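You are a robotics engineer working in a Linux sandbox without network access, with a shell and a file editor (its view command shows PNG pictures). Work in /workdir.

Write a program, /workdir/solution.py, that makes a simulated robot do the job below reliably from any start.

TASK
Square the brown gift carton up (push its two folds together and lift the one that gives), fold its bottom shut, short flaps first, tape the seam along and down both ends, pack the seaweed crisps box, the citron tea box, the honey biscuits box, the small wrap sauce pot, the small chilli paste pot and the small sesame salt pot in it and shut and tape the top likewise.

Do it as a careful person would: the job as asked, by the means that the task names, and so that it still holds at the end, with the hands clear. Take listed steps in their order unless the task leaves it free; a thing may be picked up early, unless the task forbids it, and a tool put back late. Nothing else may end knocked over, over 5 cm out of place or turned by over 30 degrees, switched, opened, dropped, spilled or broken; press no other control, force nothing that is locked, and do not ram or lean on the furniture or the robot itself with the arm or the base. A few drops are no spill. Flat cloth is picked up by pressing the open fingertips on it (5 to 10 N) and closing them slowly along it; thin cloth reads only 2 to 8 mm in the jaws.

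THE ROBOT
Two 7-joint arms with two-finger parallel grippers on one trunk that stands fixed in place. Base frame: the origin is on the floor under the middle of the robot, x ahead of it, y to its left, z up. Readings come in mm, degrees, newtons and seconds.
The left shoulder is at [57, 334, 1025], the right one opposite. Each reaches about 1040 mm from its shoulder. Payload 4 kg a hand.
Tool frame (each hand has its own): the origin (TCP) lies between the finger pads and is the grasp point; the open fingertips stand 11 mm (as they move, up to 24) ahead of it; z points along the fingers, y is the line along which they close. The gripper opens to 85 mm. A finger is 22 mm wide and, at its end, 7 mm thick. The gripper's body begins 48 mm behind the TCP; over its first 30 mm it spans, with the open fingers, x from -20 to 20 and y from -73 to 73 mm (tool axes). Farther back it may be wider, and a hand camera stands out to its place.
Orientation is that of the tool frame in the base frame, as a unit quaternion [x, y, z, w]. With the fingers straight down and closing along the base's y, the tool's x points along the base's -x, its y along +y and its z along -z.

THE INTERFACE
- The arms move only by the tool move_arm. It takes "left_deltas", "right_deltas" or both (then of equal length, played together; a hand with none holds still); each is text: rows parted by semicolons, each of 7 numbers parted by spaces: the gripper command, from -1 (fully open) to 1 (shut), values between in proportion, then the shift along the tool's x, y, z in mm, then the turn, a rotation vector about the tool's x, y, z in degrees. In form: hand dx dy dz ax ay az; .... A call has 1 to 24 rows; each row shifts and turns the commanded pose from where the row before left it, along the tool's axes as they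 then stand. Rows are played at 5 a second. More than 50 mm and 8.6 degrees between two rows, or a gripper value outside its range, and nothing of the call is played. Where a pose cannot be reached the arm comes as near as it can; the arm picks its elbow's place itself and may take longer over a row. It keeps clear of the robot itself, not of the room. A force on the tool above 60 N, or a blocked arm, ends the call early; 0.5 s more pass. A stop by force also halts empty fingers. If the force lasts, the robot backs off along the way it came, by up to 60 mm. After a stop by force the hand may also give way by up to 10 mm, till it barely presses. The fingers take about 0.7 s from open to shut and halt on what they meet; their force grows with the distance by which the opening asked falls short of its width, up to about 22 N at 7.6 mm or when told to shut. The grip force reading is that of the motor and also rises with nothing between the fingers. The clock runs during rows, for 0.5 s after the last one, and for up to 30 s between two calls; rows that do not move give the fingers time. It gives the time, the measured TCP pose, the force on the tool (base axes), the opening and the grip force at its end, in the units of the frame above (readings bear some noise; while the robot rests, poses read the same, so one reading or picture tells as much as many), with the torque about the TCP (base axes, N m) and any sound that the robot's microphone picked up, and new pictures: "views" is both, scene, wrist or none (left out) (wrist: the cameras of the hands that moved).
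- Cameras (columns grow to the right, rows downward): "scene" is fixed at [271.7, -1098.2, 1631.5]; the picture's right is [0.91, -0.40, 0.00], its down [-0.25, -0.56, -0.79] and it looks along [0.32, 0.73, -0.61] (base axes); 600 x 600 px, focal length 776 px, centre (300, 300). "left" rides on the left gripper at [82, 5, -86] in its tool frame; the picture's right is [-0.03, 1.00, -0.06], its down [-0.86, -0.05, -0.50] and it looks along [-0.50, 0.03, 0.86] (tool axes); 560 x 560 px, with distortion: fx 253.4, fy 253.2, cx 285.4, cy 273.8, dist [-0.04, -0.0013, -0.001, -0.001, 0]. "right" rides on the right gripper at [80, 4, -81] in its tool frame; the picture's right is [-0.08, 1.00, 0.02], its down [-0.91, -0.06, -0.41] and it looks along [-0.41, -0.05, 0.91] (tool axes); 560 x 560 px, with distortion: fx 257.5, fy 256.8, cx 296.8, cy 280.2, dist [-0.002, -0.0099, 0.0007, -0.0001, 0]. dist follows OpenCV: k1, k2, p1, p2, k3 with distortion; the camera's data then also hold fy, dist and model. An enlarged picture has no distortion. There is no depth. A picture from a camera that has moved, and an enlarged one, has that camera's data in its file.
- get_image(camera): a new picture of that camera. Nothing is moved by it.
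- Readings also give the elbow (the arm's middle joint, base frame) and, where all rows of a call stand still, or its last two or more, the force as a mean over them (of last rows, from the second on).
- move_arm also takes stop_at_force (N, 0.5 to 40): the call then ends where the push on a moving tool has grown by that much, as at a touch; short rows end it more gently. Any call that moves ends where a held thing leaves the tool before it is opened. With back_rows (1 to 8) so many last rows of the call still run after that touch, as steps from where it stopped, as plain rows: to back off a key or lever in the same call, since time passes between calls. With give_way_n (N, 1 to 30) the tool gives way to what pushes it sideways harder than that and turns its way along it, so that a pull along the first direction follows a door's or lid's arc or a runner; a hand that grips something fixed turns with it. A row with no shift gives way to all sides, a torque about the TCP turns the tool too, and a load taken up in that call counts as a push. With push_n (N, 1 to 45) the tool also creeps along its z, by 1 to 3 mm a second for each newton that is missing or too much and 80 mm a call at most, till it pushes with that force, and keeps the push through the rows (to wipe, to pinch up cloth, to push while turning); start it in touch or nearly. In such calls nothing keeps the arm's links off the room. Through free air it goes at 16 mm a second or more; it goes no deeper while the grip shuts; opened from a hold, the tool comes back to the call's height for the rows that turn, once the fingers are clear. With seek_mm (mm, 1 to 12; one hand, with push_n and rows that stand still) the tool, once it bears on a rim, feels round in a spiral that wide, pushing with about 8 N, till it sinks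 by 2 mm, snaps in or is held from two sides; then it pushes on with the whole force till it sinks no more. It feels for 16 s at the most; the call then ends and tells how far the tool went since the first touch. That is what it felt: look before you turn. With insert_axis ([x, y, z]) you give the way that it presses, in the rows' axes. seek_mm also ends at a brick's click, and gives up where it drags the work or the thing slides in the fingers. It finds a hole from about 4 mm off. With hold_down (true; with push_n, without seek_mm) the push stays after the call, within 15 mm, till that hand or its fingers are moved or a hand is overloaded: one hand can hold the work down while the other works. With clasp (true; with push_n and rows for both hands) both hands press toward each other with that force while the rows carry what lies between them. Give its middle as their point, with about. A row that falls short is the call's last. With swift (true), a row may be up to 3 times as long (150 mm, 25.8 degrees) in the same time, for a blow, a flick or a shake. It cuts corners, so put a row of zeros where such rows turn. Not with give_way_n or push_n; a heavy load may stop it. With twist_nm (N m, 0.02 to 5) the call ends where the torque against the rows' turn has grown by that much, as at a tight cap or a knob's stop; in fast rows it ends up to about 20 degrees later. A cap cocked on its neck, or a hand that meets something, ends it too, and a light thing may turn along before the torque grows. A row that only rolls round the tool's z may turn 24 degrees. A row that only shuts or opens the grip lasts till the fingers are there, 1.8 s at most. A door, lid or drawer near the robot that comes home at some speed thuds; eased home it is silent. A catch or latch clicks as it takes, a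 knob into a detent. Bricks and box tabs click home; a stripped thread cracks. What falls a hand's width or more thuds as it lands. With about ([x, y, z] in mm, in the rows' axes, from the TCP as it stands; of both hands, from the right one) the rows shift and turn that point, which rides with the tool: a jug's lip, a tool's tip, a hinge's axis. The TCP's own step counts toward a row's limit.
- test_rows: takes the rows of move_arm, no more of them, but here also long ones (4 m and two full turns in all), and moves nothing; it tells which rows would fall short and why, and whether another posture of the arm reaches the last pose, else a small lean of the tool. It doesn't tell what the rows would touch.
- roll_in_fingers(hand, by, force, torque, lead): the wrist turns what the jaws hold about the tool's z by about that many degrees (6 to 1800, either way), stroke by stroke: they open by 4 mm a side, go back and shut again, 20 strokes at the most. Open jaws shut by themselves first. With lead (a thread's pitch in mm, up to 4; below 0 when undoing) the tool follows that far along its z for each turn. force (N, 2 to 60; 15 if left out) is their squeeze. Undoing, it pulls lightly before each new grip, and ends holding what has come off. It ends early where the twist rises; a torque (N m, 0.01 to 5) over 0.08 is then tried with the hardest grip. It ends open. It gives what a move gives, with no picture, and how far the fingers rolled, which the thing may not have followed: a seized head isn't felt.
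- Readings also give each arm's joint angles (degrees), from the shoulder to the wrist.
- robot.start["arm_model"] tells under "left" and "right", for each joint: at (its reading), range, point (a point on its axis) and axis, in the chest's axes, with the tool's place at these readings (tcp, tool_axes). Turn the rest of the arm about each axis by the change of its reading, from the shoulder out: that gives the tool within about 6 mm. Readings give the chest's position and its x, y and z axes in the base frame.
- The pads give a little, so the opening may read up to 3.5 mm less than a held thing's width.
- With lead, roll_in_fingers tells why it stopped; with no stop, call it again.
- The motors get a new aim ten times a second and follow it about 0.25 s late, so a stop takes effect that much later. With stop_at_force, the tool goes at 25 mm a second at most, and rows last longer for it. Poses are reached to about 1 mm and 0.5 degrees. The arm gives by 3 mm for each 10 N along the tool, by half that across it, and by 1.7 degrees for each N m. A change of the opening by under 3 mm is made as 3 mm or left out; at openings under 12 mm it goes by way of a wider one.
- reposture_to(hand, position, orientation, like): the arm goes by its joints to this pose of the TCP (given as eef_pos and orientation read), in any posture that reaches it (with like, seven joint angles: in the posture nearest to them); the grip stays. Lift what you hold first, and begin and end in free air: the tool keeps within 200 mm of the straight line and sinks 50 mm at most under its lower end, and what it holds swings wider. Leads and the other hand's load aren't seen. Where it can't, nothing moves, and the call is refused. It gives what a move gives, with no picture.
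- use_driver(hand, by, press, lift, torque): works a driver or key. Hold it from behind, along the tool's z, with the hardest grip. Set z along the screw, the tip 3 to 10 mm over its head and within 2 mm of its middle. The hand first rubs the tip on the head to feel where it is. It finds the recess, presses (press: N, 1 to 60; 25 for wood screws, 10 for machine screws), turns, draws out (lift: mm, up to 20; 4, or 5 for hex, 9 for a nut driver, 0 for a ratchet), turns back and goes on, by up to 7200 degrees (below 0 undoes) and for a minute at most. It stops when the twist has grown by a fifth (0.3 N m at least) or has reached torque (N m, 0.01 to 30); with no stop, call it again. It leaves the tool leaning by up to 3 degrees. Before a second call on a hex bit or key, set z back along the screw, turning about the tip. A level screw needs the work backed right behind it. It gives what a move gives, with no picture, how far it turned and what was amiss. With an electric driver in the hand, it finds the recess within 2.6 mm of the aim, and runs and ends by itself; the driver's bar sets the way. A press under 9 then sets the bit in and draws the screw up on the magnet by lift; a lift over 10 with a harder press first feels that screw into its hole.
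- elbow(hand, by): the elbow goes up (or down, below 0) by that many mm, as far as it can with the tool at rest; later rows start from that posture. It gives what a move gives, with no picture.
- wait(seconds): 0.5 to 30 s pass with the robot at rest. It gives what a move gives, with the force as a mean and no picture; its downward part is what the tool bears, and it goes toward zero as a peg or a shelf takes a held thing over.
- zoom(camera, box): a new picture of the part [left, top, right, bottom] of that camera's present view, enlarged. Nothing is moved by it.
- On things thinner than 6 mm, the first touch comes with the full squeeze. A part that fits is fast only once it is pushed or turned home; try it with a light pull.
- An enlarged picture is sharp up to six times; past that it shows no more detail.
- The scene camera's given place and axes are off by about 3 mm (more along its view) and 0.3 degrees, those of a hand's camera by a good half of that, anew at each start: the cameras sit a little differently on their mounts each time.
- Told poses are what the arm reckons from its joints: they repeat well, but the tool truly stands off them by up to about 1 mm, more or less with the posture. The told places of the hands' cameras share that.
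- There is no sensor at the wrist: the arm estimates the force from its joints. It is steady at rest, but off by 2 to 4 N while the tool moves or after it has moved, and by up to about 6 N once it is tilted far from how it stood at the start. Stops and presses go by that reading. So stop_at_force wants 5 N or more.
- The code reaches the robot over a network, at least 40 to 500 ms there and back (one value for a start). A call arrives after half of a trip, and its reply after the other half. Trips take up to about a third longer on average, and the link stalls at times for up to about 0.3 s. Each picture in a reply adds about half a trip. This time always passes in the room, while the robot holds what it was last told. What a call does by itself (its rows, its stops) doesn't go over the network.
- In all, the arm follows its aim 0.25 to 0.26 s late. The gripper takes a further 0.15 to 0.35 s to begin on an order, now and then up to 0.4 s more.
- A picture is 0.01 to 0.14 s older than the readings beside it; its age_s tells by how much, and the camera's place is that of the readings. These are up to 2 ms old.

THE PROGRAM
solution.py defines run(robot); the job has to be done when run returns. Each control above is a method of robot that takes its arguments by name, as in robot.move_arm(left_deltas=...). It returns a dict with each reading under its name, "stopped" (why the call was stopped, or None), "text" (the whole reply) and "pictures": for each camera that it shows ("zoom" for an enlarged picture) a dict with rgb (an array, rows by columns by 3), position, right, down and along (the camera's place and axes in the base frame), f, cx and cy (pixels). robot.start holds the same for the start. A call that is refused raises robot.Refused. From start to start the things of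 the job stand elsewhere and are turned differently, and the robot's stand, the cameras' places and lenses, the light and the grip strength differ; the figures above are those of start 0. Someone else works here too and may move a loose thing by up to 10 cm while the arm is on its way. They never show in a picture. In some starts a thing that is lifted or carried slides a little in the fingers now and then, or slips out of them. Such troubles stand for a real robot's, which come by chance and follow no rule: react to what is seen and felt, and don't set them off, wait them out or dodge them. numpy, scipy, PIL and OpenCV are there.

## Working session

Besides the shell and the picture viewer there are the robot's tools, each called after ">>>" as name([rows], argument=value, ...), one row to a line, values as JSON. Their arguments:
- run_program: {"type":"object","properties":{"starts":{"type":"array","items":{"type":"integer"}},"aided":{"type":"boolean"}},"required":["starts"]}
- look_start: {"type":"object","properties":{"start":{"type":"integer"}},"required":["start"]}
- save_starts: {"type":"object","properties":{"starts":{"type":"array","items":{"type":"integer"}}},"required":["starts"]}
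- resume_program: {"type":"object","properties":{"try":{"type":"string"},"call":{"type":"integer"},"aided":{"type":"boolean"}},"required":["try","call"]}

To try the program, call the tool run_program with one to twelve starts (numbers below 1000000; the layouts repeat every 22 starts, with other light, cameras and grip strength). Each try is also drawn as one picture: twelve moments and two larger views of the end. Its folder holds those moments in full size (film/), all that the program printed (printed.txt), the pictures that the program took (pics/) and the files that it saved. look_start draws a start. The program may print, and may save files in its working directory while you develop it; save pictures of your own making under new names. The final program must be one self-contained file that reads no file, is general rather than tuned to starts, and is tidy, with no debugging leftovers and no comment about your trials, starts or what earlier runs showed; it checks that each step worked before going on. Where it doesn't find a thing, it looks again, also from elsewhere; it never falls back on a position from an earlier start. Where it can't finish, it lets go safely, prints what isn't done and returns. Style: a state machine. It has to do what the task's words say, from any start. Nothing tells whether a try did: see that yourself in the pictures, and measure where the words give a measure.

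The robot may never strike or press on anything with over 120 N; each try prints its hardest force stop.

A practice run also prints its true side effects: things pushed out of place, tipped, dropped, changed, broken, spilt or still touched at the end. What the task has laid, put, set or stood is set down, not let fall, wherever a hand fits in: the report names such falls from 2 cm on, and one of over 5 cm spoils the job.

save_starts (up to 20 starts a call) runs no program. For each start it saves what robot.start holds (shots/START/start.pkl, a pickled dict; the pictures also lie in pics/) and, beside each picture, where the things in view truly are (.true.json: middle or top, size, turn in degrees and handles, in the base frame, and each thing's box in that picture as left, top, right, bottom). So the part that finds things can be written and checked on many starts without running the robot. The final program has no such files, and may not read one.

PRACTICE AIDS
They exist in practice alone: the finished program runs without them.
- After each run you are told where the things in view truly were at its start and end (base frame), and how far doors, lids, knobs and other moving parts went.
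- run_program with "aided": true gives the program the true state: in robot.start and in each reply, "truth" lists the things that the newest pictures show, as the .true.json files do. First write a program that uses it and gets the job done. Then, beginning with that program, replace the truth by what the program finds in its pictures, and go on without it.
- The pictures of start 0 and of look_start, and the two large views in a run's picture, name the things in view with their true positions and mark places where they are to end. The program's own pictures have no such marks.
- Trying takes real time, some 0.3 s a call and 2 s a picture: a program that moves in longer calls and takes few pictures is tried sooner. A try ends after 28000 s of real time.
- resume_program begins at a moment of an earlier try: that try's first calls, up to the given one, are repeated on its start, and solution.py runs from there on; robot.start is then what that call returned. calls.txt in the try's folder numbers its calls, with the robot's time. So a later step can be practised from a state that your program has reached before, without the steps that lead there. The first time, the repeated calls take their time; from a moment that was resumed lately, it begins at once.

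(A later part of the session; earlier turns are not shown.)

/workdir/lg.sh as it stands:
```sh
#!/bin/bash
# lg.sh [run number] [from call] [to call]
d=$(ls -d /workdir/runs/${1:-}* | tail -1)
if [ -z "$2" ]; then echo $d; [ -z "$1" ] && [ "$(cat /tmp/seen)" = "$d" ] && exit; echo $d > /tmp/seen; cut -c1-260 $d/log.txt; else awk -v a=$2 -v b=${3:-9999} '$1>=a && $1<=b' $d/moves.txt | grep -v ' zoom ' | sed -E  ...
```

```bash
cd /workdir; head -24 runs/049_start25/log.txt | cut -c1-220; W=190 ./lg.sh 049_start25 50 72
```

```text
0 SURVEY t=0 real=0
  survey ble 0.61 ard 0.40 ray 0.58 gun 0.32 ton 0.48 pot 0.72 pot 0.62 pot 0.58 box 0.69 box 0.66 box 0.62
11 MAKE_ROOM t=28 real=25
   13 confirm flat carton [612.8 -439.6 732.4] -102.1 s=0.57 err [-0.5 2.6 -0.6]
18 INSPECT t=40 real=35
   22 locate flat carton [613.2 -437.2 732.4] -102.3 s=0.52 err [-1.2 -2. -0.6]
22 MAKE_ROOM t=49 real=41
22 OPEN_UP t=49 real=43
   30 confirm flat carton [615.7 -434.3 734.9] -101.5 s=0.34 err [1.3 0.9 1.9]
43 INSPECT t=100 real=95
   50 locate carton [610.6 -446. 732.5] -102.3 s=0.47 r=3 f=-2 c=24 err [-1.9 -2. -0.6] lw=23.4
50 SQUARE_UP t=117 real=110
   56 confirm carton [614.8 -444.6 732.5] -101.8 s=0.39 r=3 f=-2 c=24 err [2.3 -0.6 -0.6] rw=23.4
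66 INSPECT t=167 real=151
   REFUSED reposture_to left it found no way there; nothing moved
   REFUSED reposture_to left it found no way there; nothing moved
   REFUSED reposture_to left it found no way there; nothing moved
   90 locate carton [514.1 -600.8 732.5] -104.1 s=0.13 l=-4 r=-5 n=6 f=5 c=22 err [-213.9 -264.8 -68.4] fb=2.3 rw=86.7
FAILED 90 Trouble('the carton is not to be found') inspect:61 g:51 locate:109
90 !INSPECT t=243 real=262
90 INSPECT t=243 real=262
   REFUSED reposture_to left it found no way there; nothing moved
   REFUSED reposture_to left it found no way there; nothing moved
   REFUSED reposture_to left it found no way there; nothing moved
51 move square_up:199 r p[422.6 -520.9 964.2] lag[0.6 -0.2 -0.1] F[0.8 1.8 -1.1] w0.0/15.2 
52 repo square_up:199 r p[563.5 -651.4 895.3] lag F[-0.7 1.4 0.2] w0.0/15.2 
53 move square_up:202 l p[544.4 -242. 964.2] lag[-0. 0.2 -0.1] F[-1.7 -2.8 0.2] w0.0/22.2 
54 repo square_up:202 l p[403.3 -347.2 816.2] lag F[1.5 -1.9 -1.] w0.0/22.9 
57 move square_up:204 l p[488.9 -380.8 764.3] lag[0.2 0.4 -0.2] F[-0.7 -0.3 -0.7] w0.0/23.5 
58 move square_up:205 l p[488.5 -380.8 758.1] lag[-0.2 0.4 -0.2] F[-0.1 -0.8 0.5] w0.0/22.7 
59 move square_up:205 l p[489.5 -381.5 756.4] lag[0.8 -0.3 4.3] F[-1.6 -0.1 4.1] w0.0/22.6 
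60 move square_up:205 l p[489.6 -381.8 756.4] lag[0.9 -0.6 6.] F[-1.8 1.2 6.1] w0.0/22.5 
61 move square_up:208 r p[612.9 -436.9 889.9] lag[-0. 0.3 -0.1] F[0.3 0.6 1.1] w0.0/14.8 
62 move square_up:208 r p[622.9 -393.7 859.8] lag[0. -3.2 3.3] F[-0.8 -2.4 5.2] w0.0/14.5 
63 move square_up:209 r p[617.6 -418.5 879.7] lag[0.7 -0.1 -0.2] F[1.3 0.5 0.8] w0.0/14.9 
64 move square_up:209 r p[623. -393. 859.9] lag[-0.2 -4.2 5.3] F[-2. -3.9 8.5] w0.0/15.2 
65 move square_up:210 r p[588.1 -556.4 968.1] lag[0.6 0. 0.3] F[-0.1 0.9 0.1] w0.0/15.2 
66 move square_up:211 l p[405.2 -347.6 816.7] lag[-0.1 -0.2 0.2] F[0.9 -1.1 -2.7] w0.0/22.6 
67 repo inspect:61 l p[746. 76.3 1071.1] lag F[0.4 -1.3 -2.3] w0.0/22.9 
68 repo inspect:61 l p[441.4 525.1 1084.4] lag F[-0.5 -0.8 -1.2] w0.0/22.6 
69 move inspect:61 r p[588. -556.4 968.] lag[0.5 0. 0.2] F[0.2 1. 0.] w84.6/0.1 
70 repo inspect:61 r p[445.2 -481. 1011.4] lag F[1.1 2.6 -0.1] w84.6/0.0 
72 move inspect:61 l p[441.7 524.9 1084.4] lag[0.1 -0.2 -0.2] F[-1.1 -0.2 -2.2] w85.0/0.1 
```

View /workdir/runs/049_start25/o_090_locate.jpg

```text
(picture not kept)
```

```bash
cd /workdir; grep -v REFUSED runs/049_start29/log.txt | sed -n '18,48p' | cut -c1-200; Q=1 W=200 ./lg.sh 049_start29 176 208; W=150 ./lg.sh 049_start25 14 18
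```

```text
87 INSPECT t=228 real=210
   94 locate carton [611.2 -347. 739.4] -83.3 s=0.26 l=4 n=-5 c=86 err [-31.8 -11.5 -1.7] lb=6.4 lw=85.9
94 ROLL_OVER t=246 real=229
   102 confirm carton [638.9 -337.3 739.4] -100.8 s=0.26 l=4 n=-5 c=86 err [-3.6 -1.8 -1.7] lb=6.4 lw=85.9 rw=85.9
FAILED 102 Trouble('the carton is not where it was') roll_over:260 g:51 confirm:118
102 !ROLL_OVER t=272 real=246
102 INSPECT t=272 real=246
   110 locate carton [644.2 -334.6 739.4] -101.5 s=0.37 l=7 n=-3 f=-2 c=86 err [1.2 0.9 -1.7] lb=6.4 lw=85.9
110 ROLL_OVER t=291 real=260
   117 confirm carton [638.5 -339.2 739.4] -98.4 s=0.21 l=7 n=-3 f=-2 c=86 err [-4. -3.7 -1.7] lb=6.4 lw=85.9 rw=85.9
123 INSPECT t=327 real=298
   129 locate carton [646.9 -346.5 739.4] -90.4 s=0.34 l=6 r=-4 f=-4 c=91 err [1.4 -1.5 -1.6] lb=6.4 lw=90.4 rw=90.4
129 FOLD_SHORT_FLAPS t=339 real=310
   135 confirm carton [646.5 -343.8 739.4] -90.8 s=0.30 l=6 r=-4 f=-4 c=91 err [1. 1.2 -1.6] lb=6.4 lw=90.4 rw=90.4
140 FOLD_LONG_FLAPS t=369 real=341
   144 confirm carton [645.8 -339.4 739.4] -91.2 s=0.25 l=90 r=90 f=-4 c=91 err [0.3 0.6 -1.6] lb=90.9 rb=91.1 lw=89.1 rw=89.1
166 TAKE_GUN t=427 real=434
   169 confirm tape gun [686.2 -736.2 739.4] 40.9 s=0.53 err [1.2 -2.2 -1.6] -0
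172 TAPE t=446 real=463
   175 grip [0.6 -1.6 2.1 0. 0.5 0.3] s=0.75 true [1. 0.9 32.4] -0.5
   178 roll:416 heard: rip
   179 roll:417 heard: rip, rip
   181 lead:413 heard: rip
   183 roll:417 heard: rip, rip, rip
   184 roll:417 heard: rip
   189 roll:417 heard: rip, rip
   190 lead:413 heard: rip
   199 roll:416 heard: rip
FAILED 205 Trouble('the right hand finds nothing to press on') tape:443 roll:416 bear:216
205 !TAPE t=532 real=633
   207 put_down:583 heard: snap
176 move lead:413 r p[637.6 -657.8 948.5] lag[-0.5 0.7 0.7] F[1.7 -1.8 -5.5] w21.9/41.3 q[-88 78 -71 86 -16 28 41] 
177 move lead:413 r p[638.3 -633. 948.4] lag[-0.3 0.5 0.6] F[0.1 -2.7 -4.2] w21.9/41.3 q[-88 78 -72 91 -16 23 42] 
178 move roll:416 r p[638.1 -631.2 948.1] lag[-0.6 -6. 0.3] F[-0.2 -8.4 -4.6] w21.9/41.6 q[-89 78 -72 92 -16 21 42] heard: rip 
179 move roll:417 r p[637.8 -630.2 978.4] lag[-0.9 -5. -0.4] F[0.6 -6.2 -6.6] w21.9/42.1 q[-89 74 -73 92 -18 23 40] heard: rip, rip 
180 move lead:413 r p[639.6 -531.6 1093.2] lag[-0.9 -1.6 0.4] F[0.7 -3.8 -4.2] w21.9/42.0 q[-84 38 -72 108 -13 2 38] 
181 move lead:413 r p[642.2 -458.6 1113.] lag[0.3 0.4 2.1] F[0.2 -1.1 -1.] w21.9/41.6 q[-67 19 -58 115 -15 -7 37] heard: rip 
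182 move roll:416 r p[641.8 -458.6 1112.7] lag[-0.1 0.4 5.7] F[-0.2 -1.8 5.] w21.9/42.0 q[-67 19 -58 115 -15 -7 37] 
183 move roll:417 r p[642.9 -362.5 1112.6] lag[-0.8 1.3 5.6] F[0.6 -2.1 3.3] w21.9/41.8 q[-34 10 -36 118 -35 -12 43] heard: rip, rip, rip 
184 move roll:417 r p[642.7 -338.3 1112.8] lag[-1.4 1.7 5.8] F[0.9 -2.7 4.2] w21.9/41.8 q[-25 10 -30 118 -44 -14 49] heard: rip 
185 move tape:426 l p[647. -270.6 943.1] lag[-0.3 -11.9 -37.5] F[2.4 1.6 2.7] w85.0/0.1 q[33 66 5 34 -54 62 -102] stopped in row 3 (left hand): the held thing left the tool; the commanded pose is now 
186 move tape:426 l p[647.7 -258.5 980.8] lag[0.4 0.2 0.2] F[1.4 0.7 1.8] w85.0/0.0 q[32 63 6 33 -53 65 -104] r p[644.6 -340. 1112.5] lag[0.5 0. 5.5] F[-0.9 0.2 4.1] w21.9/41.8 q[-26 10 -30 118 -43 -1
187 repo tape:427 l p[601.6 408. 1101.] lag F[1.4 -0.4 1.7] w85.0/0.1 q[-46 26 -35 77 -14 66 -10] 
188 repo tape:427 l p[438.7 525. 1084.9] lag F[1.7 0.2 1.2] w85.0/0.0 q[-74 11 -50 93 2 66 26] 
189 move roll:417 r p[647.1 -267.6 1112.7] lag[1.5 -2.6 5.7] F[-0.1 -2.9 3.4] w21.9/42.0 q[-7 11 -25 116 -66 -23 65] heard: rip, rip 
190 move lead:413 r p[650.1 -101.6 1072.6] lag[1.4 -0.9 -1.6] F[0.3 0.8 -5.] w21.9/41.6 q[31 36 -25 98 -82 -76 104] heard: rip 
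191 move lead:413 r p[651.3 -38.8 970.7] lag[1.4 -1.7 -1.7] F[-0.9 -1.2 -3.5] w21.9/41.9 q[45 59 -16 86 -78 -92 119] 
192 move tape:439 l p[439.1 525. 1084.6] lag[0.4 -0.1 0.] F[0.6 1. 0.7] w29.9/0.0 q[-74 11 -50 93 2 66 26] 
193 repo tape:439 l p[788.1 -72.9 1149.3] lag F[1.8 -0.4 1.9] w29.9/0.1 q[12 54 -58 33 45 59 9] 
194 repo tape:439 l p[593.3 -281.2 1008.6] lag F[3. 1.5 1.7] w29.9/0.0 q[28 63 -66 39 52 62 6] 
195 move tape:440 l p[592. -282.2 941.7] lag[0. -0.2 0.6] F[1.6 0.3 1.2] w29.9/0.0 q[26 66 -63 48 53 53 3] 
196 move tape:441 l p[592.9 -282.1 940.4] lag[0.9 -0.1 9.7] F[0.1 3.7 9.9] w29.9/0.1 q[25 66 -63 49 53 52 2] 
197 move tape:441 l p[592.8 -282. 940.3] lag[0.8 0. 10.9] F[0.9 2.6 10.8] w29.9/0.1 q[25 66 -63 49 53 52 2] 
198 move lead:413 r p[651.1 -46.6 970.6] lag[1.4 -1.6 -1.8] F[-1.7 -0.6 -4.7] w21.9/41.4 q[44 59 -16 87 -78 -92 118] 
199 move roll:416 r p[649.4 -51.9 971.] lag[-0.1 3.9 -1.4] F[0.7 7.5 -4.7] w21.9/41.9 q[44 58 -16 89 -77 -91 116] heard: rip 
200 move roll:416 r p[650. -55.4 971.7] lag[0.6 4.7 -0.7] F[0.7 9.1 -4.8] w21.9/41.4 q[44 58 -16 90 -77 -91 115] 
201 move roll:416 r p[650. -58.3 971.2] lag[0.6 5. -1.2] F[1. 7.7 -5.] w21.9/41.5 q[43 58 -16 90 -77 -91 115] 
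202 move roll:416 r p[650.4 -61.8 971.5] lag[1.1 4.4 -0.9] F[0.9 6.4 -5.2] w21.9/41.5 q[43 57 -15 91 -76 -90 114] 
203 move roll:416 r p[650.1 -65. 971.8] lag[0.8 4.6 -0.6] F[1. 7.6 -5.3] w21.9/42.1 q[43 57 -15 92 -76 -90 114] 
204 move roll:416 r p[650.8 -68.4 972.2] lag[1.6 4.3 -0.2] F[0.9 7.3 -4.2] w21.9/42.1 q[42 57 -15 92 -76 -90 114] 
205 move roll:416 r p[650.1 -72.4 972.3] lag[1. 3.7 -0.1] F[0.7 8.3 -4.8] w21.9/41.9 q[42 56 -15 93 -76 -90 113] 
206 move recover:597 l p[592.1 -284. 1069.4] lag[2.8 3.6 -11.2] F[2.4 0.8 0.6] w29.9/0.0 q[33 61 -65 26 49 72 11] 
207 move put_down:583 r p[567.7 -31.8 1073.8] lag[0.6 1.5 -0.2] F[-0.7 -0.1 -5.1] w21.9/41.9 q[101 68 78 96 -150 -39 156] heard: snap 
208 move put_down:583 r p[567.9 -32.2 1073.4] lag[123.3 -66.1 -11.8] F[-1. 0.1 -5.] w21.9/41.2 q[101 68 78 96 -150 -39 156] 
14 move make_room:110 r p[610.7 -438.7 764.] lag[-0. 0.6 0.6] F[0.6 2.3 0.4] w85.0/0.1 
15 move make_room:111 r p[610.9 -439. 760.1] lag[0.2 0.3 0.1] F[0.3 0. 0.8] w85.0/0.0 
16 move make_room:111 r p[611.2 -439.1 759.6] lag[0.5 0.2 3.5] F[-1.2 0.4 5.6] w85.0/0.8 
17 move make_room:112 r p[611.9 -431.7 759.6] lag[1.2 -2.4 3.5] F[-0.6 -0.9 5.6] w85.0/0.7 
18 move make_room:113 r p[611.2 -429.5 818.2] lag[0.5 -0.2 0.8] F[0.1 0.4 -0.9] w85.0/0.0 
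```

View /workdir/runs/049_start29/o_102_confirm.jpg

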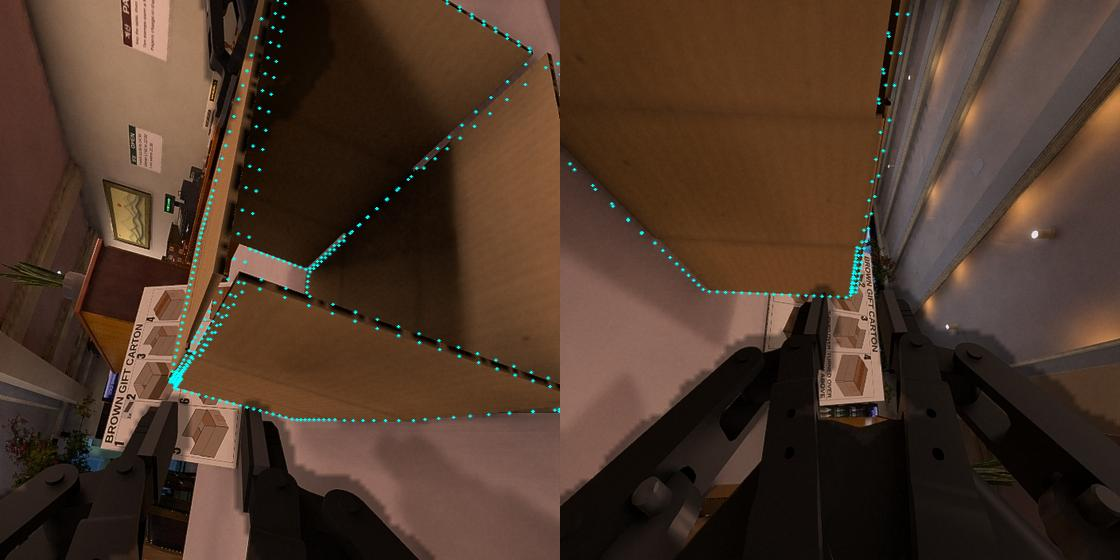

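```bash
cd /workdir && wc -l src/*.py && cat src/a_base.py src/b_robot.py
```

```text
  137 src/a_base.py
  358 src/b_robot.py
  177 src/c_sight.py
  266 src/d_things.py
  175 src/e_bench.py
  628 src/f_job.py
 1741 total
"""Square up a flat gift carton, shut and tape its bottom, pack six goods, shut and tape its top.

Lengths are in mm and angles in degrees. A pose is a pair (position, rotation matrix) in the base frame.
Everything is found with the hand cameras, by fitting the edges of simple models to their pictures.
"""
import re
from collections import Counter, namedtuple
from contextlib import suppress
from copy import deepcopy
from itertools import product

import cv2
import numpy as np
from scipy.spatial.transform import Rotation

HANDS = ('left', 'right')
SIDE = {'left': -1, 'right': 1}
OTHER = {'left': 'right', 'right': 'left'}
X, Y, UP = np.eye(3)


class Trouble(Exception):
    """A step did not come off."""


# ---------------------------------------------------------------- geometry

Solid = namedtuple('Solid', 'centre axes half')


def sind(angle):
    return np.sin(np.radians(angle))


def cosd(angle):
    return np.cos(np.radians(angle))


def norm(vector):
    return np.linalg.norm(vector, axis=-1)


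def unit(vector):
    vector = np.asarray(vector, float)
    return vector / norm(vector)[..., None]


def turn(axis, angle):
    return Rotation.from_rotvec(unit(axis) * np.radians(angle)).as_matrix()


def heading(yaw):
    return np.array([cosd(yaw), sind(yaw), 0.0])


def yaw_of(vector):
    return np.degrees(np.arctan2(vector[1], vector[0]))


def frame(z, x):
    """The rotation with this z axis whose x axis is as near to x as can be."""
    z = unit(z)
    x = unit(x - (x @ z) * z)
    return np.column_stack([x, np.cross(z, x), z])


def leaning(toward, tilt, roll=0):
    """Fingers down, with the hand leaning one way; without roll its camera is on the other side."""
    return frame(-UP * cosd(tilt) - toward * sind(tilt), UP * sind(tilt) - toward * cosd(tilt)) @ turn(UP, roll)


def steps(start, end, step):
    """Evenly spaced values from start to end, both included."""
    return np.linspace(start, end, 1 + max(1, int(np.ceil(abs(end - start) / step))))


def block(centre, size, axes=np.eye(3)):
    return Solid(np.asarray(centre, float), axes, np.asarray(size, float) / 2)


def placed(solids, position, axes):
    return [Solid(position + axes @ s.centre, axes @ s.axes, s.half) for s in solids]


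def carried(balls, positions, rotations):
    """Balls (x, y, z, radius) of a moving frame, in the base frame at each of its poses."""
    centres = balls[:, :3] @ np.swapaxes(rotations, -1, -2) + np.asarray(positions)[..., None, :]
    return np.concatenate([centres, np.broadcast_to(balls[:, 3:], centres.shape[:-1] + (1,))], -1)


def gap_to_solids(balls, solids):
    """The least gap, up to 150, for each set of balls."""
    gap, centres = np.full(balls.shape[:-2], 150.0), balls.reshape(-1, 4)[:, :3]
    low, high, reach = centres.min(0), centres.max(0), 150 + balls[..., 3].max()
    for solid in solids:
        if norm(solid.centre - np.clip(solid.centre, low, high)) > reach + norm(solid.half):
            continue
        outside = np.abs((balls[..., :3] - solid.centre) @ solid.axes) - solid.half
        distance = norm(np.maximum(outside, 0)) + np.minimum(outside.max(-1), 0)
        gap = np.minimum(gap, (distance - balls[..., 3]).min(-1))
    return gap


def gap_to_balls(balls, others):
    a, b = balls[..., :3], others[:, :3]
    distance = np.sqrt(np.abs((a * a).sum(-1)[..., None] + (b * b).sum(-1) - 2 * a @ b.T))
    return (distance - balls[..., 3:] - others[:, 3]).min((-1, -2), initial=150)


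def pose_change(a, b):
    """Shift and rotation vector (degrees) that lead from pose a to pose b, in the axes of a."""
    return a[1].T @ (b[0] - a[0]), np.degrees(Rotation.from_matrix(a[1].T @ b[1]).as_rotvec())


def fill_in(paths, step, twist):
    """Subdivide equally long lists of poses in step with each other; their first poses are left out."""
    filled = [[] for _ in paths]
    for i in range(len(paths[0]) - 1):
        changes = [pose_change(path[i], path[i + 1]) for path in paths]
        count = max(1, int(np.ceil(max(max(norm(d) / step, norm(r) / twist) for d, r in changes))))
        shares = np.arange(1, count + 1)[:, None] / count
        for out, path, (shift, spin) in zip(filled, paths, changes):
            position, axes = path[i]
            spins = Rotation.from_rotvec(np.radians(spin) * shares).as_matrix()
            out += zip(position + shares * (axes @ shift), axes @ spins)
    return filled


def shifted(pose, offset):
    return pose[0] + offset, pose[1]


def backed(pose, distance):
    """The pose drawn back along its own z axis."""
    return shifted(pose, -distance * pose[1][:, 2])


# ---------------------------------------------------------------- the robot

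EYE = np.array([81, 4, -83])
NO_BALLS = np.empty((0, 4))
WORST_MERIT = -70


def fingertip(width):
    """How far the fingertips stand ahead of the TCP at this opening."""
    return np.sqrt(57.15 ** 2 - (width / 2 - 5) ** 2) - 32.6


def touching(point, axes, push, width=0):
    """The pose in which the fingertips, centred on the point, reach just as far as it along the push."""
    lead = 11 * abs(axes[:, 0] @ push) + (width / 2 + 7) * abs(axes[:, 1] @ push)
    return point - lead * push - fingertip(width) * axes[:, 2], axes


def hand_balls(width):
    """Balls that fill the gripper, its camera and the wrist, in the tool frame."""
    pad, tip = width / 2, fingertip(width)
    knuckle, joint = np.array([pad + 25, tip - 50]), np.array([55 + pad / 6, -63 - 0.565 * pad])
    half = [(x, pad + 3.5, tip - 3.5, 3.5) for x in (-7.5, 7.5)]
    half += [(x, pad + 6.5, tip - back, 6.5) for x in (-4.5, 4.5) for back in (12, 22, 32)]
    half += [(x, *place, 8) for x in (-7, 7) for place in np.linspace(knuckle, joint, 4)]
    half += [(0, pad + 14, tip - 44, 11), (0, 18, -68, 20), (0, 35, -85, 20), (45, 20, -156, 28)]
    half += [(-41, 8, -94, 13), (-41, 8, -112, 13)]
    middle = [(0, 0, -108, 38), (85, 0, -101, 22), (62, 0, -132, 18), (58, 0, -156, 24)]
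    middle += [(0, 0, -back, 47) for back in (150, 190, 230, 270)]
    return np.array(half + [(x, -y, z, r) for x, y, z, r in half] + middle, float)


class Arm:
    """Kinematics of one arm; postures are rows of joint angles in radians."""

    def __init__(self, model, chest):
        self.rest = np.radians(model['at'])
        self.low, self.high = np.radians(model['range']).T
        self.low[:3], self.high[[0, 2]] = np.radians([-130, -30, -140]), np.radians([130, 140])
        self.points, self.tcp = np.array(model['point']) + chest, np.array(model['tcp']) + chest
        self.axes, self.shoulder = unit(model['axis']), self.points[1]
        self.tool = Rotation.from_matrix(np.array(model['tool_axes']).T).as_matrix()
        self.cross = np.array([np.cross(np.eye(3), axis) for axis in self.axes])

    def stretch(self, pose):
        """By how much the wrist would lie beyond the arm's reach."""
        return norm(pose[0] - 310 * pose[1][..., 2] - self.shoulder) - 728

    def forward(self, postures):
        """Tool positions, tool rotations, joint places and joint axes."""
        change = (np.atleast_2d(postures) - self.rest)[..., None, None]
        spins = np.eye(3) + np.sin(change) * self.cross + (1 - np.cos(change)) * (self.cross @ self.cross)
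        rotation, offset = np.tile(np.eye(3), (len(change), 1, 1)), 0.0
        places, axes = np.empty((2, len(change), 7, 3))
        for i in range(7):
            places[:, i], axes[:, i] = rotation @ self.points[i] + offset, rotation @ self.axes[i]
            rotation = rotation @ spins[:, i]
            offset = places[:, i] - rotation @ self.points[i]
        return rotation @ self.tcp + offset, rotation @ self.tool, places, axes

    def solve(self, postures, pose, rounds):
        """Draw the postures to the pose; gives them and how far each falls short."""
        for left in range(rounds, -1, -1):
            tool, rotation, places, axes = self.forward(postures)
            spin = Rotation.from_matrix(pose[1] @ rotation.transpose(0, 2, 1)).as_rotvec()
            error = np.hstack([(pose[0] - tool) / 300, spin])
            if not left or norm(error).max() < 1e-3:
                return postures, 300 * norm(error)
            jacobian = np.concatenate([np.cross(axes, tool[:, None] - places) / 300, axes], 2)
            damped = jacobian.transpose(0, 2, 1) @ jacobian + 2e-3 * np.eye(6)
            move = (jacobian @ np.linalg.solve(damped, error[..., None]))[..., 0]
            postures = postures + move * np.minimum(1, 0.5 / (np.abs(move).max(1, keepdims=True) + 1e-9))

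    def ease(self, postures, short, flipped=False):
        """Degrees to spare before a joint's end, a stretched elbow, a locked wrist or a low elbow."""
        spare = np.degrees(np.minimum(postures - self.low, self.high - postures)).min(1)
        elbow_height = self.forward(postures)[2][:, 3, 2] - self.shoulder[2]
        bends = np.degrees(np.abs(postures))
        wrist = np.hypot(np.where(flipped, 0, bends[:, 5]), 0.25 * (bends[:, 4] - 90))
        spare = np.min([spare, bends[:, 3] - 15, wrist + 3, (elbow_height + 40) / 6], 0)
        return np.where(short < 3, np.minimum(spare, 30), -50 - short)

    def follow(self, poses, seeds=None):
        """Ways of the joints through the poses, and the ease of each, the easiest first."""
        if seeds is None:
            seeds = np.random.default_rng(0).uniform([-1.5, .2, -1.5, .5, -3, -2, -3], [1.5, 1.4, 1.5, 2.2, 3, 2, 3], (90, 7))
        postures, short = self.solve(np.atleast_2d(seeds), poses[0], 35)
        postures = (postures + np.pi) % (2 * np.pi) - np.pi
        ease = self.ease(postures, short)
        keep = np.argsort(-ease)[:max(1, (ease > 0).sum())]
        ways, ease = [postures[keep]], ease[keep]
        for pose in fill_in([poses], 50, 14)[0]:
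            postures, short = self.solve(ways[-1], pose, 5)
            ways.append(postures)
            ease = np.minimum(ease, self.ease(postures, short, postures[:, 5] * ways[-2][:, 5] < 0))
        order = np.argsort(-ease)
        return np.stack(ways, 1)[order], ease[order]

    def balls(self, postures, hand):
        """Balls that fill the arm and the hand at each posture."""
        tool, rotation, places, _ = self.forward(postures)
        links = np.concatenate([np.linspace(places[:, a], places[:, b], 7, axis=1) for a, b in ((1, 3), (3, 5))], 1)
        links = np.concatenate([links, np.full(links.shape[:2] + (1,), 56.0)], 2)
        return np.concatenate([links, carried(hand, tool, rotation)], 1)


class Rig:
    """The two arms: what they were told, what they read, and how they get about."""

    def __init__(self, robot):
        self.robot, self.start, self.reading = robot, robot.start, dict(robot.start)
        chest = np.array(robot.start['chest position'])
        self.arm = {h: Arm(robot.start['arm_model'][h], chest) for h in HANDS}
        self.trunk = block(chest - 500 * UP, (300, 900, 960))
        self.aim = {h: self.pose(h) for h in HANDS}
        self.opening = {h: self.width(h) for h in HANDS}
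        self.load = dict.fromkeys(HANDS, NO_BALLS)

    def call(self, name, **arguments):
        reply = getattr(self.robot, name)(**arguments)
        self.reading.update(reply)
        return reply

    def pose(self, hand):
        rotation = Rotation.from_quat(self.reading[hand + '_orientation']).as_matrix()
        return np.array(self.reading[hand + '_eef_pos'], float), rotation

    def posture(self, hand):
        return np.radians(self.reading[hand + '_joint angles'])

    def width(self, hand):
        return float(np.clip(self.reading[hand + '_width'], 0, 85))

    def force(self, hand):
        return np.array(self.reading[hand + '_wrist_force'], float)

    def lag(self, hand, point=np.zeros(3)):
        """How far a point of the tool is held back from its aim: a fine measure of contact."""
        (position, axes), (aim, aim_axes) = self.pose(hand), self.aim[hand]
        return position + axes @ point - aim - aim_axes @ point

    def hand(self, hand):
        return np.vstack([hand_balls(self.width(hand)), self.load[hand]])

    def balls(self, hand):
        return self.arm[hand].balls(self.posture(hand), self.hand(hand))[0]

    def swept(self, hand, poses, seeds=None):
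        """Balls that fill the arm all along the poses."""
        way = self.arm[hand].follow(poses, seeds)[0][0]
        picks = np.unique(np.linspace(0, len(way) - 1, 6).astype(int))
        return self.arm[hand].balls(way[picks], self.hand(hand)).reshape(-1, 4)

    def move(self, paths, step=25, twist=7, rest=0, stop_at_force=None):
        """Lead the hands through their lists of poses, by at most step and twist a row.

        With stop_at_force it tells whether the move ended at a touch; any other early end is a Trouble.
        """
        filled = fill_in([[self.aim[h]] + list(path) for h, path in paths.items()], step, twist)
        paths = {hand: path + path[-1:] * rest for hand, path in zip(paths, filled)}
        while any(paths.values()):
            arguments = {hand + '_deltas': self.rows(hand, path[:24]) for hand, path in paths.items()}
            reply = self.call('move_arm', **arguments, **({'stop_at_force': stop_at_force} if stop_at_force else {}))
            why, played = reply['stopped'] or ('out of reach' in reply['text'] and 'a pose was out of reach'), 24
            if why:
                touched, aims = 'as was asked' in why, dict(self.aim)
                self.aim.update({h: self.pose(h) for h in (paths if touched else HANDS)})
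                if touched:
                    return True
                self.heed(why, [h for h in HANDS if h + ' hand' in why])
                played, count = int(re.search(r'\d+|$', why).group() or 24), max(map(len, paths.values()))
                paths = {hand: paths.get(hand, [aims[hand]] * count) for hand in HANDS}
                played = min(played, count - 1)
            paths = {hand: path[played:] for hand, path in paths.items()}
        return False

    def heed(self, why, hands):
        """Raise a stop as a Trouble, unless fingers that only rested on something have lost touch with it."""
        if 'held thing' not in why:
            raise Trouble(why)
        for hand in hands:
            if len(self.load[hand]):
                self.load[hand] = NO_BALLS
                raise Trouble('the %s hand has lost what it held' % hand)

    def rows(self, hand, poses):
        """The text that leads the hand's aim through the poses."""
        changes = map(pose_change, [self.aim[hand]] + poses, poses)
        self.aim[hand] = poses[-1]
        return ';'.join(' '.join('%.4f' % value for value in (1 - self.opening[hand] / 42.5, *shift, *spin)) for shift, spin in changes)

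    def go(self, hand, *poses, **options):
        return self.move({hand: poses}, **options)

    def shift(self, hand, offset, **options):
        return self.go(hand, shifted(self.aim[hand], offset), **options)

    def touch(self, hand, offset, force=7):
        """Feel along the offset; gives the pose at the touch."""
        if not self.shift(hand, offset, step=2.5, stop_at_force=force):
            raise Trouble('the %s hand felt nothing where it should have' % hand)
        return self.pose(hand)

    def creep(self, hand, pose):
        """Go to the pose, but stop short at anything that is in the way."""
        if self.go(hand, pose, step=5, stop_at_force=9):
            raise Trouble('the %s hand met something on its way' % hand)

    def bear(self, hand, push, depth, point=np.zeros(3)):
        """Push on till the tool is held back by that depth, which takes one or two newtons a millimetre."""
        for _ in range(7):
            missing = depth + self.lag(hand, point) @ push
            if abs(missing) < 1:
                return
            self.shift(hand, missing * push, step=3)
        raise Trouble('the %s hand finds nothing to press on' % hand)

    def jaws(self, **widths):
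        widths = {h: width for h, width in widths.items() if abs(width - self.opening[h]) > 0.5}
        if widths:
            self.opening.update(widths)
            self.move({h: [self.aim[h]] for h in widths})

    def nip(self, hand, width):
        """Close lightly on something frail: a millimetre under its width the jaws would already crush it."""
        for squeeze in steps(0.6, 3, 0.4):
            self.jaws(**{hand: width + 4})
            self.jaws(**{hand: width - squeeze})
            if self.reading[hand + '_gripper_force'] > 0.35:
                return True
        return False

    def room(self, hand, postures, solids):
        """The arm's least distance from the solids, the trunk and the other arm at each posture."""
        balls = self.arm[hand].balls(postures, self.hand(hand))
        trunk = gap_to_solids(balls[:, 5:], [self.trunk])
        return np.min([gap_to_solids(balls, solids), trunk, gap_to_balls(balls, self.balls(OTHER[hand])) - 10], 0)

    def best(self, hand, way, ranges, solids, width=0, wanted=12, others=None, fussy=2):
        """The arguments for way() that give the clearest and easiest poses, and their merit (0 at best).

        Each range lists the values of one argument, the preferred ones first.
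        """
        arm, rated = self.arm[hand], []
        balls = np.vstack([hand_balls(width), self.load[hand]])
        for ranked in product(*map(enumerate, ranges)):
            ranks, choice = zip(*ranked)
            poses = way(*choice)
            if max(map(arm.stretch, poses)) < 0:
                swept = carried(balls, *map(np.array, zip(*poses[:1] + fill_in([poses], 15, 10)[0])))
                gap = gap_to_solids(swept, solids).min()
                gap = gap if others is None else min(gap, gap_to_balls(swept, others).min() - 10)
                rated.append((2 * min(gap - wanted, 0) + 8 * min(gap, 0) - fussy * sum(ranks), choice, poses))
        winner = None, -np.inf
        for merit, choice, poses in sorted(rated, key=lambda entry: -entry[0])[:25]:
            if merit > max(winner[1] + 1, -90):
                ways, ease = arm.follow(poses)
                if others is not None and ease[0] > 0:
                    ease = [min(e, gap_to_balls(arm.balls(w[::2], NO_BALLS), others).min() - 15) for w, e in zip(ways, ease)]
                merit += min(max(ease) - 18, 0)
                if max(ease) > 1 and merit > winner[1]:
                    winner = choice, merit
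        return winner

    def approach(self, hand, poses, solids, others=None):
        """Bring the hand to the first pose, in a posture from which it can go through the others."""
        arm, now = self.arm[hand], self.posture(hand)
        ways, ease = arm.follow(poses)
        ways, ease = ways[ease > 0], ease[ease > 0]
        others = self.balls(OTHER[hand]) if others is None else others
        if len(ways):
            room = np.array([gap_to_balls(arm.balls(way[::2], NO_BALLS), others).min() for way in ways])
            elbow = np.array([arm.forward(way)[2][:, 3, 2].min() for way in ways])
            merit = np.minimum(ease, 22) + np.minimum(room, 70) / 2 + elbow / 40
            merit -= 2.5 * np.abs(ways[:, 0] - now).max(1) + np.abs(ways[:, 0, 4])
            for margin, i in product((30, 12), np.argsort(-merit)[:9:3]):
                way = self.free_way(hand, now, ways[i, 0], solids, margin)
                if way is not None:
                    return self.travel(hand, way, poses[0])
        raise Trouble('the %s hand finds no free way to its work' % hand)

    def free_way(self, hand, start, goal, solids, margin):
        """Postures that lead from start to goal and keep the margin, except close to either end."""
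        arm, ends = self.arm[hand], np.array([start, goal])
        room_at_ends = self.room(hand, ends, solids)

        def leg(a, b):
            return np.linspace(a, b, 3 + int(np.abs(a - b).max() / 0.06))

        def clear(postures):
            needed = (room_at_ends - 3 + 2 * margin * np.abs(postures[:, None] - ends).max(2)).min(1)
            return self.room(hand, postures, solids) >= np.minimum(needed, margin)

        scatter = np.random.default_rng(0).normal(size=(120, 7)) * np.linspace(0, 0.7, 120)[:, None]
        shares = np.resize((0.5, 0.5, 0.1, 0.9), 120)[:, None]
        vias = np.clip(start + shares * (goal - start) + scatter, arm.low + 0.1, arm.high - 0.1)
        firsts, lasts = [], []
        for via in vias[clear(vias)]:
            first, last = clear(leg(start, via)).all(), clear(leg(via, goal)).all()
            if first and last:
                return np.vstack([leg(start, via)[:-1], leg(via, goal)])
            firsts, lasts = firsts + [via] * int(first), lasts + [via] * int(last)
        for a, b in product(firsts[:6], lasts[:6]):
            if clear(leg(a, b)).all():
                return np.vstack([leg(start, a)[:-1], leg(a, b)[:-1], leg(b, goal)])
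        return None

    def travel(self, hand, way, pose):
        """Go along a way of the joints to the pose; a piece that the robot refuses is halved."""
        tool, rotation = self.arm[hand].forward(way)[:2]
        tool[-1], rotation[-1] = pose
        here, stops = 0, list(self.waypoints(way, tool))
        while stops:
            i = stops[0]
            try:
                reply = self.call('reposture_to', hand=hand, position=tool[i].tolist(), like=np.degrees(way[i]).tolist(),
                                  orientation=Rotation.from_matrix(rotation[i]).as_quat().tolist())
                self.aim[hand] = self.pose(hand) if reply['stopped'] else (tool[i], rotation[i])
                if reply['stopped']:
                    self.heed(reply['stopped'], [hand])
                    continue
            except self.robot.Refused:
                if i - here > 3:
                    stops.insert(0, (here + i) // 2)
                    continue
                self.go(hand, *zip(tool[here + 1:i + 1], rotation[here + 1:i + 1]))
            here = stops.pop(0)

    @staticmethod
    def waypoints(way, tool):
        """Cut a way into pieces that are straight for the joints and nearly so for the tool."""
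        first = 0
        for i in range(2, len(way)):
            bend = np.abs(np.linspace(way[first], way[i], i + 1 - first) - way[first:i + 1]).max()
            stray = norm(np.linspace(tool[first], tool[i], i + 1 - first) - tool[first:i + 1]).max()
            sag = min(tool[first, 2], tool[i, 2]) - tool[first:i + 1, 2].min()
            if bend > 0.01 or stray > 140 or sag > 30:
                first = i - 1
                yield first
        yield len(way) - 1

    def view(self, hand, centre=None, radius=0, masked=True):
        """A picture from the hand's camera, enlarged to what lies within the radius of the centre."""
        lens = self.start['pictures'][hand]
        box = [0, 0, *lens['rgb'].shape[1::-1]]
        if centre is not None:
            position, axes = self.pose(hand)
            start = Rotation.from_quat(self.start[hand + '_orientation']).as_matrix()
            ray = start @ axes.T @ (centre - position) + self.start[hand + '_eef_pos'] - lens['position']
            depth = max(ray @ lens['along'], 1)
            half = int(np.clip(lens['f'] * radius * norm(ray) / depth ** 2, 50, box[2] / 2))
            spot = lens['f'] * np.array([ray @ lens['right'], ray @ lens['down']]) / depth + (lens['cx'], lens['cy'])
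            column, row = np.clip(spot, half, box[2] - half).astype(int).tolist()
            box = [column - half, row - half, column + half, row + half]
        picture = self.call('zoom', camera=hand, box=box)['pictures']['zoom']
        return View(picture, np.vstack([self.balls(h) for h in HANDS]) if masked else NO_BALLS)
```

```bash
cd /workdir && cat src/e_bench.py
```

```text
# ---------------------------------------------------------------- the bench

def places_round(thing, reach, step, yaws):
    """Rows of (x, y, z, yaw) round a thing."""
    span = steps(-reach, reach, step)
    return np.array(list(product(thing.foot[0] + span, thing.foot[1] + span, thing.foot[2:], yaws)))


def at_places(balls, places):
    return carried(np.array(balls, float), places[:, :3], Rotation.from_rotvec(np.radians(places[:, 3:]) * UP).as_matrix())


def moved(thing, foot, yaw):
    thing = deepcopy(thing)
    thing.foot, thing.yaw = np.array(foot, float), yaw
    return thing


class Bench:
    """What stands on the table, and the ways of looking at it and reaching for it."""

    def __init__(self, robot):
        self.rig = Rig(robot)
        self.table = self.sign = self.tray = self.gun = self.carton = None
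        self.goods, self.packed, self.held = [], [], {}

    def things(self):
        things = [self.table, self.sign, self.tray, self.gun, self.carton] + self.goods
        return [thing for thing in things if thing and thing not in self.held.values()]

    def solids(self, *but):
        return [solid for thing in self.things() if thing not in but for solid in thing.solids()]

    def inward(self, points):
        """How far the points lie inside the table's front edge."""
        return (points[..., :3] - self.table.foot) @ self.table.axes[:, 0]

    def strain(self, hand, wrists, places):
        """How far the worst of these places of the wrist lies outside an easy reach."""
        wrists = at_places(np.column_stack([wrists, np.zeros(len(wrists))]), places)[..., :3]
        distance = norm(wrists - self.rig.arm[hand].shoulder)
        return np.abs(distance - np.clip(distance, 330, 680)).max(1)

    def homeward(self, hand, point, swing=0):
        return heading(yaw_of(self.rig.arm[hand].shoulder - point) + swing)

    def plan(self, hand, way, ranges, solids, **options):
        choice, merit = self.rig.best(hand, way, ranges, solids, **options)
        if merit < WORST_MERIT:
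            raise Trouble('the %s hand has no room or reach for its work' % hand)
        return choice

    def reach(self, hand, poses, width=None, alone=True, others=None):
        """Bring the hand to the first of the poses; alone, the other hand makes way for it."""
        rig, other = self.rig, OTHER[hand]
        if alone and gap_to_balls(rig.swept(hand, poses), rig.balls(other)) < 70:
            self.park(other)
        if width is not None:
            rig.jaws(**{hand: width})
        rig.approach(hand, poses, self.solids(), others)

    def expect(self, hand, pose, complaint):
        if norm(self.rig.pose(hand)[0] - pose[0]) > 9:
            raise Trouble(complaint)

    def park(self, hand):
        rest = self.rig.arm[hand].shoulder + (380, -190 * SIDE[hand], 60), leaning(-X, 15)
        self.rig.approach(hand, [rest, rest], self.solids())

    def withdraw(self, hand):
        """Draw the hand back from whatever it is near, the clearest way."""
        rig = self.rig
        position, axes = rig.aim[hand] = rig.pose(hand)
        ways = unit([-axes[:, 2], UP - axes[:, 2], UP])
        balls = carried(rig.hand(hand), position + ways[:, None] * np.array([[0], [15], [40], [80], [140]]), axes)
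        gaps = np.minimum(gap_to_solids(balls, self.solids()), gap_to_balls(balls, rig.balls(OTHER[hand])))
        if gaps[0, 0] < 25:
            rig.shift(hand, 140 * ways[np.minimum(gaps, 30).sum(1).argmax()], step=12)

    def gaze(self, hand, point, radius, swing=0, slants=(35, 25, 45, 12), alone=True):
        """Go and take a picture of what lies round the point."""
        def way(slant, more):
            toward = self.homeward(hand, point, swing + more)
            axes = leaning(toward, slant + 14)
            return [(point + 380 * (UP * cosd(slant) + toward * sind(slant)) - axes @ EYE, axes)] * 2

        others = None if alone else self.rig.balls(OTHER[hand])
        choice = self.plan(hand, way, (slants, (0, 20, -20, 40, -40)), self.solids(), width=85, wanted=35, others=others)
        self.reach(hand, way(*choice), 85, alone)
        return self.rig.view(hand, point, radius)

    def screens(self, thing):
        """Solids that may hide the thing."""
        return self.carton.screens() if isinstance(thing, (Box, Pot, Gun)) else []

    def locate(self, guesses, hands=HANDS):
        """Look for a thing that may have been moved; of several guesses at it, gives the one that fits best."""
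        views, first = [], guesses[0]
        for attempt, (reach, swing) in enumerate(((110, 15), (160, 45), (220, -25))):
            for hand in hands[::-1]:
                views.append(self.gaze(hand, first.middle(), first.RADIUS + reach - 50, SIDE[hand] * swing, alone=len(hands) > 1))
            found = deepcopy(guesses)
            for thing in found:
                thing.seek(views, reach, thing.SWING * (attempt + 1), screens=self.screens(thing))
                thing.refine(views)
            thing = max(found, key=lambda thing: thing.score + 0.03 * (thing is found[0]))
            if thing.score > thing.SURE:
                return thing
        raise Trouble('the %s is not to be found' % first.NAME)

    def confirm(self, thing, *hands, rise=False):
        """A last look from close by: corrects the thing's place, unless it has been moved."""
        views = [self.rig.view(hand, thing.middle(), thing.RADIUS) for hand in hands]
        seen = deepcopy(thing)
        seen.seek(views, thing.RADIUS / 2, min(thing.SWING, 12), rise, self.screens(thing))
        shift, spin = seen.foot - thing.foot, (seen.yaw - thing.yaw) * bool(thing.SWING)
        if seen.score < thing.SURE / 2 or norm(shift) > 12 or abs(spin) > 8:
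            raise Trouble('the %s is not where it was' % thing.NAME)
        trust = np.clip(25 * norm(shift) / thing.RADIUS, 0.4, 1) * (seen.score > thing.SURE)
        thing.foot, thing.yaw = thing.foot + trust * shift, thing.yaw + trust * spin

    def find_goods(self, views, kind, count, centre, reach, taken=()):
        """The best matches for goods of one kind, on the tray or beside it."""
        probe, found = kind(centre, 0), []
        places = places_round(probe, reach, 5, np.unique(steps(-kind.SWING, kind.SWING, 10)))
        places[:, 2] = self.floor(places)
        scores = probe.rate(views, places, probe.BLUR)
        for _ in range(count + 5):
            for other in list(taken) + found:
                scores[norm(places[:, :2] - other.foot[:2]) < (40 if other.score > other.SURE else 12)] = -9
            place = places[scores.argmax()]
            found.append(kind(place[:3], place[3]))
            found[-1].settle(views, screens=self.screens(probe))
        return sorted((good for good in found if good.score > good.SURE), key=lambda good: -good.score)[:count]

    def find_all_goods(self, spots):
        """Look for the goods that are still to be packed: on the tray, round the given spots, then farther afield."""
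        wanted = {kind: 3 - sum(isinstance(good, kind) for good in self.packed) for kind in (Pot, Box)}
        around = [self.tray.foot + 150 * heading(yaw) for yaw in (-90, 0, 90)]
        self.goods = []
        for i, centre in enumerate([self.tray.foot, *spots, *around, self.tray.foot]):
            hand = 'left' if centre[1] > -200 else 'right'
            views = [self.gaze(hand, centre + 40 * UP, 190, 25 * (i % 3 - 1) * (i > 0), (20, 35, 50, 5))]
            for kind, count in wanted.items():
                missing = count - sum(isinstance(good, kind) for good in self.goods)
                self.goods += self.find_goods(views, kind, missing, centre, 130, self.goods) if missing else []
            if len(self.goods) == sum(wanted.values()):
                return
        raise Trouble('not all goods are to be found')

    def floor(self, points):
        """The height at which a thing stands at each point."""
        on_tray = (np.abs((points[..., :3] - self.tray.foot) @ self.tray.axes)[..., :2] < (90, 125)).all(-1)
        return self.table.foot[2] + 4 * on_tray

    def take(self, hand, thing, width):
        """Shut the fingers on the thing, which then counts as part of the hand."""
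        if isinstance(thing, Box):
            met = self.rig.nip(hand, width)
        else:
            self.rig.jaws(**{hand: 0})
            met = abs(self.rig.width(hand) - width) < 6
        if not met:
            self.rig.jaws(**{hand: min(85, max(width, self.rig.width(hand)) + 12)})
            raise Trouble('the %s is not properly between the fingers' % thing.NAME)
        position, axes = self.rig.aim[hand]
        self.held[hand] = thing
        self.rig.load[hand] = carried(thing.balls(), axes.T @ (thing.foot - position), axes.T @ thing.axes)

    def release(self, hand, width):
        self.rig.jaws(**{hand: width})
        self.rig.load[hand] = NO_BALLS
        self.held.pop(hand, None)
```

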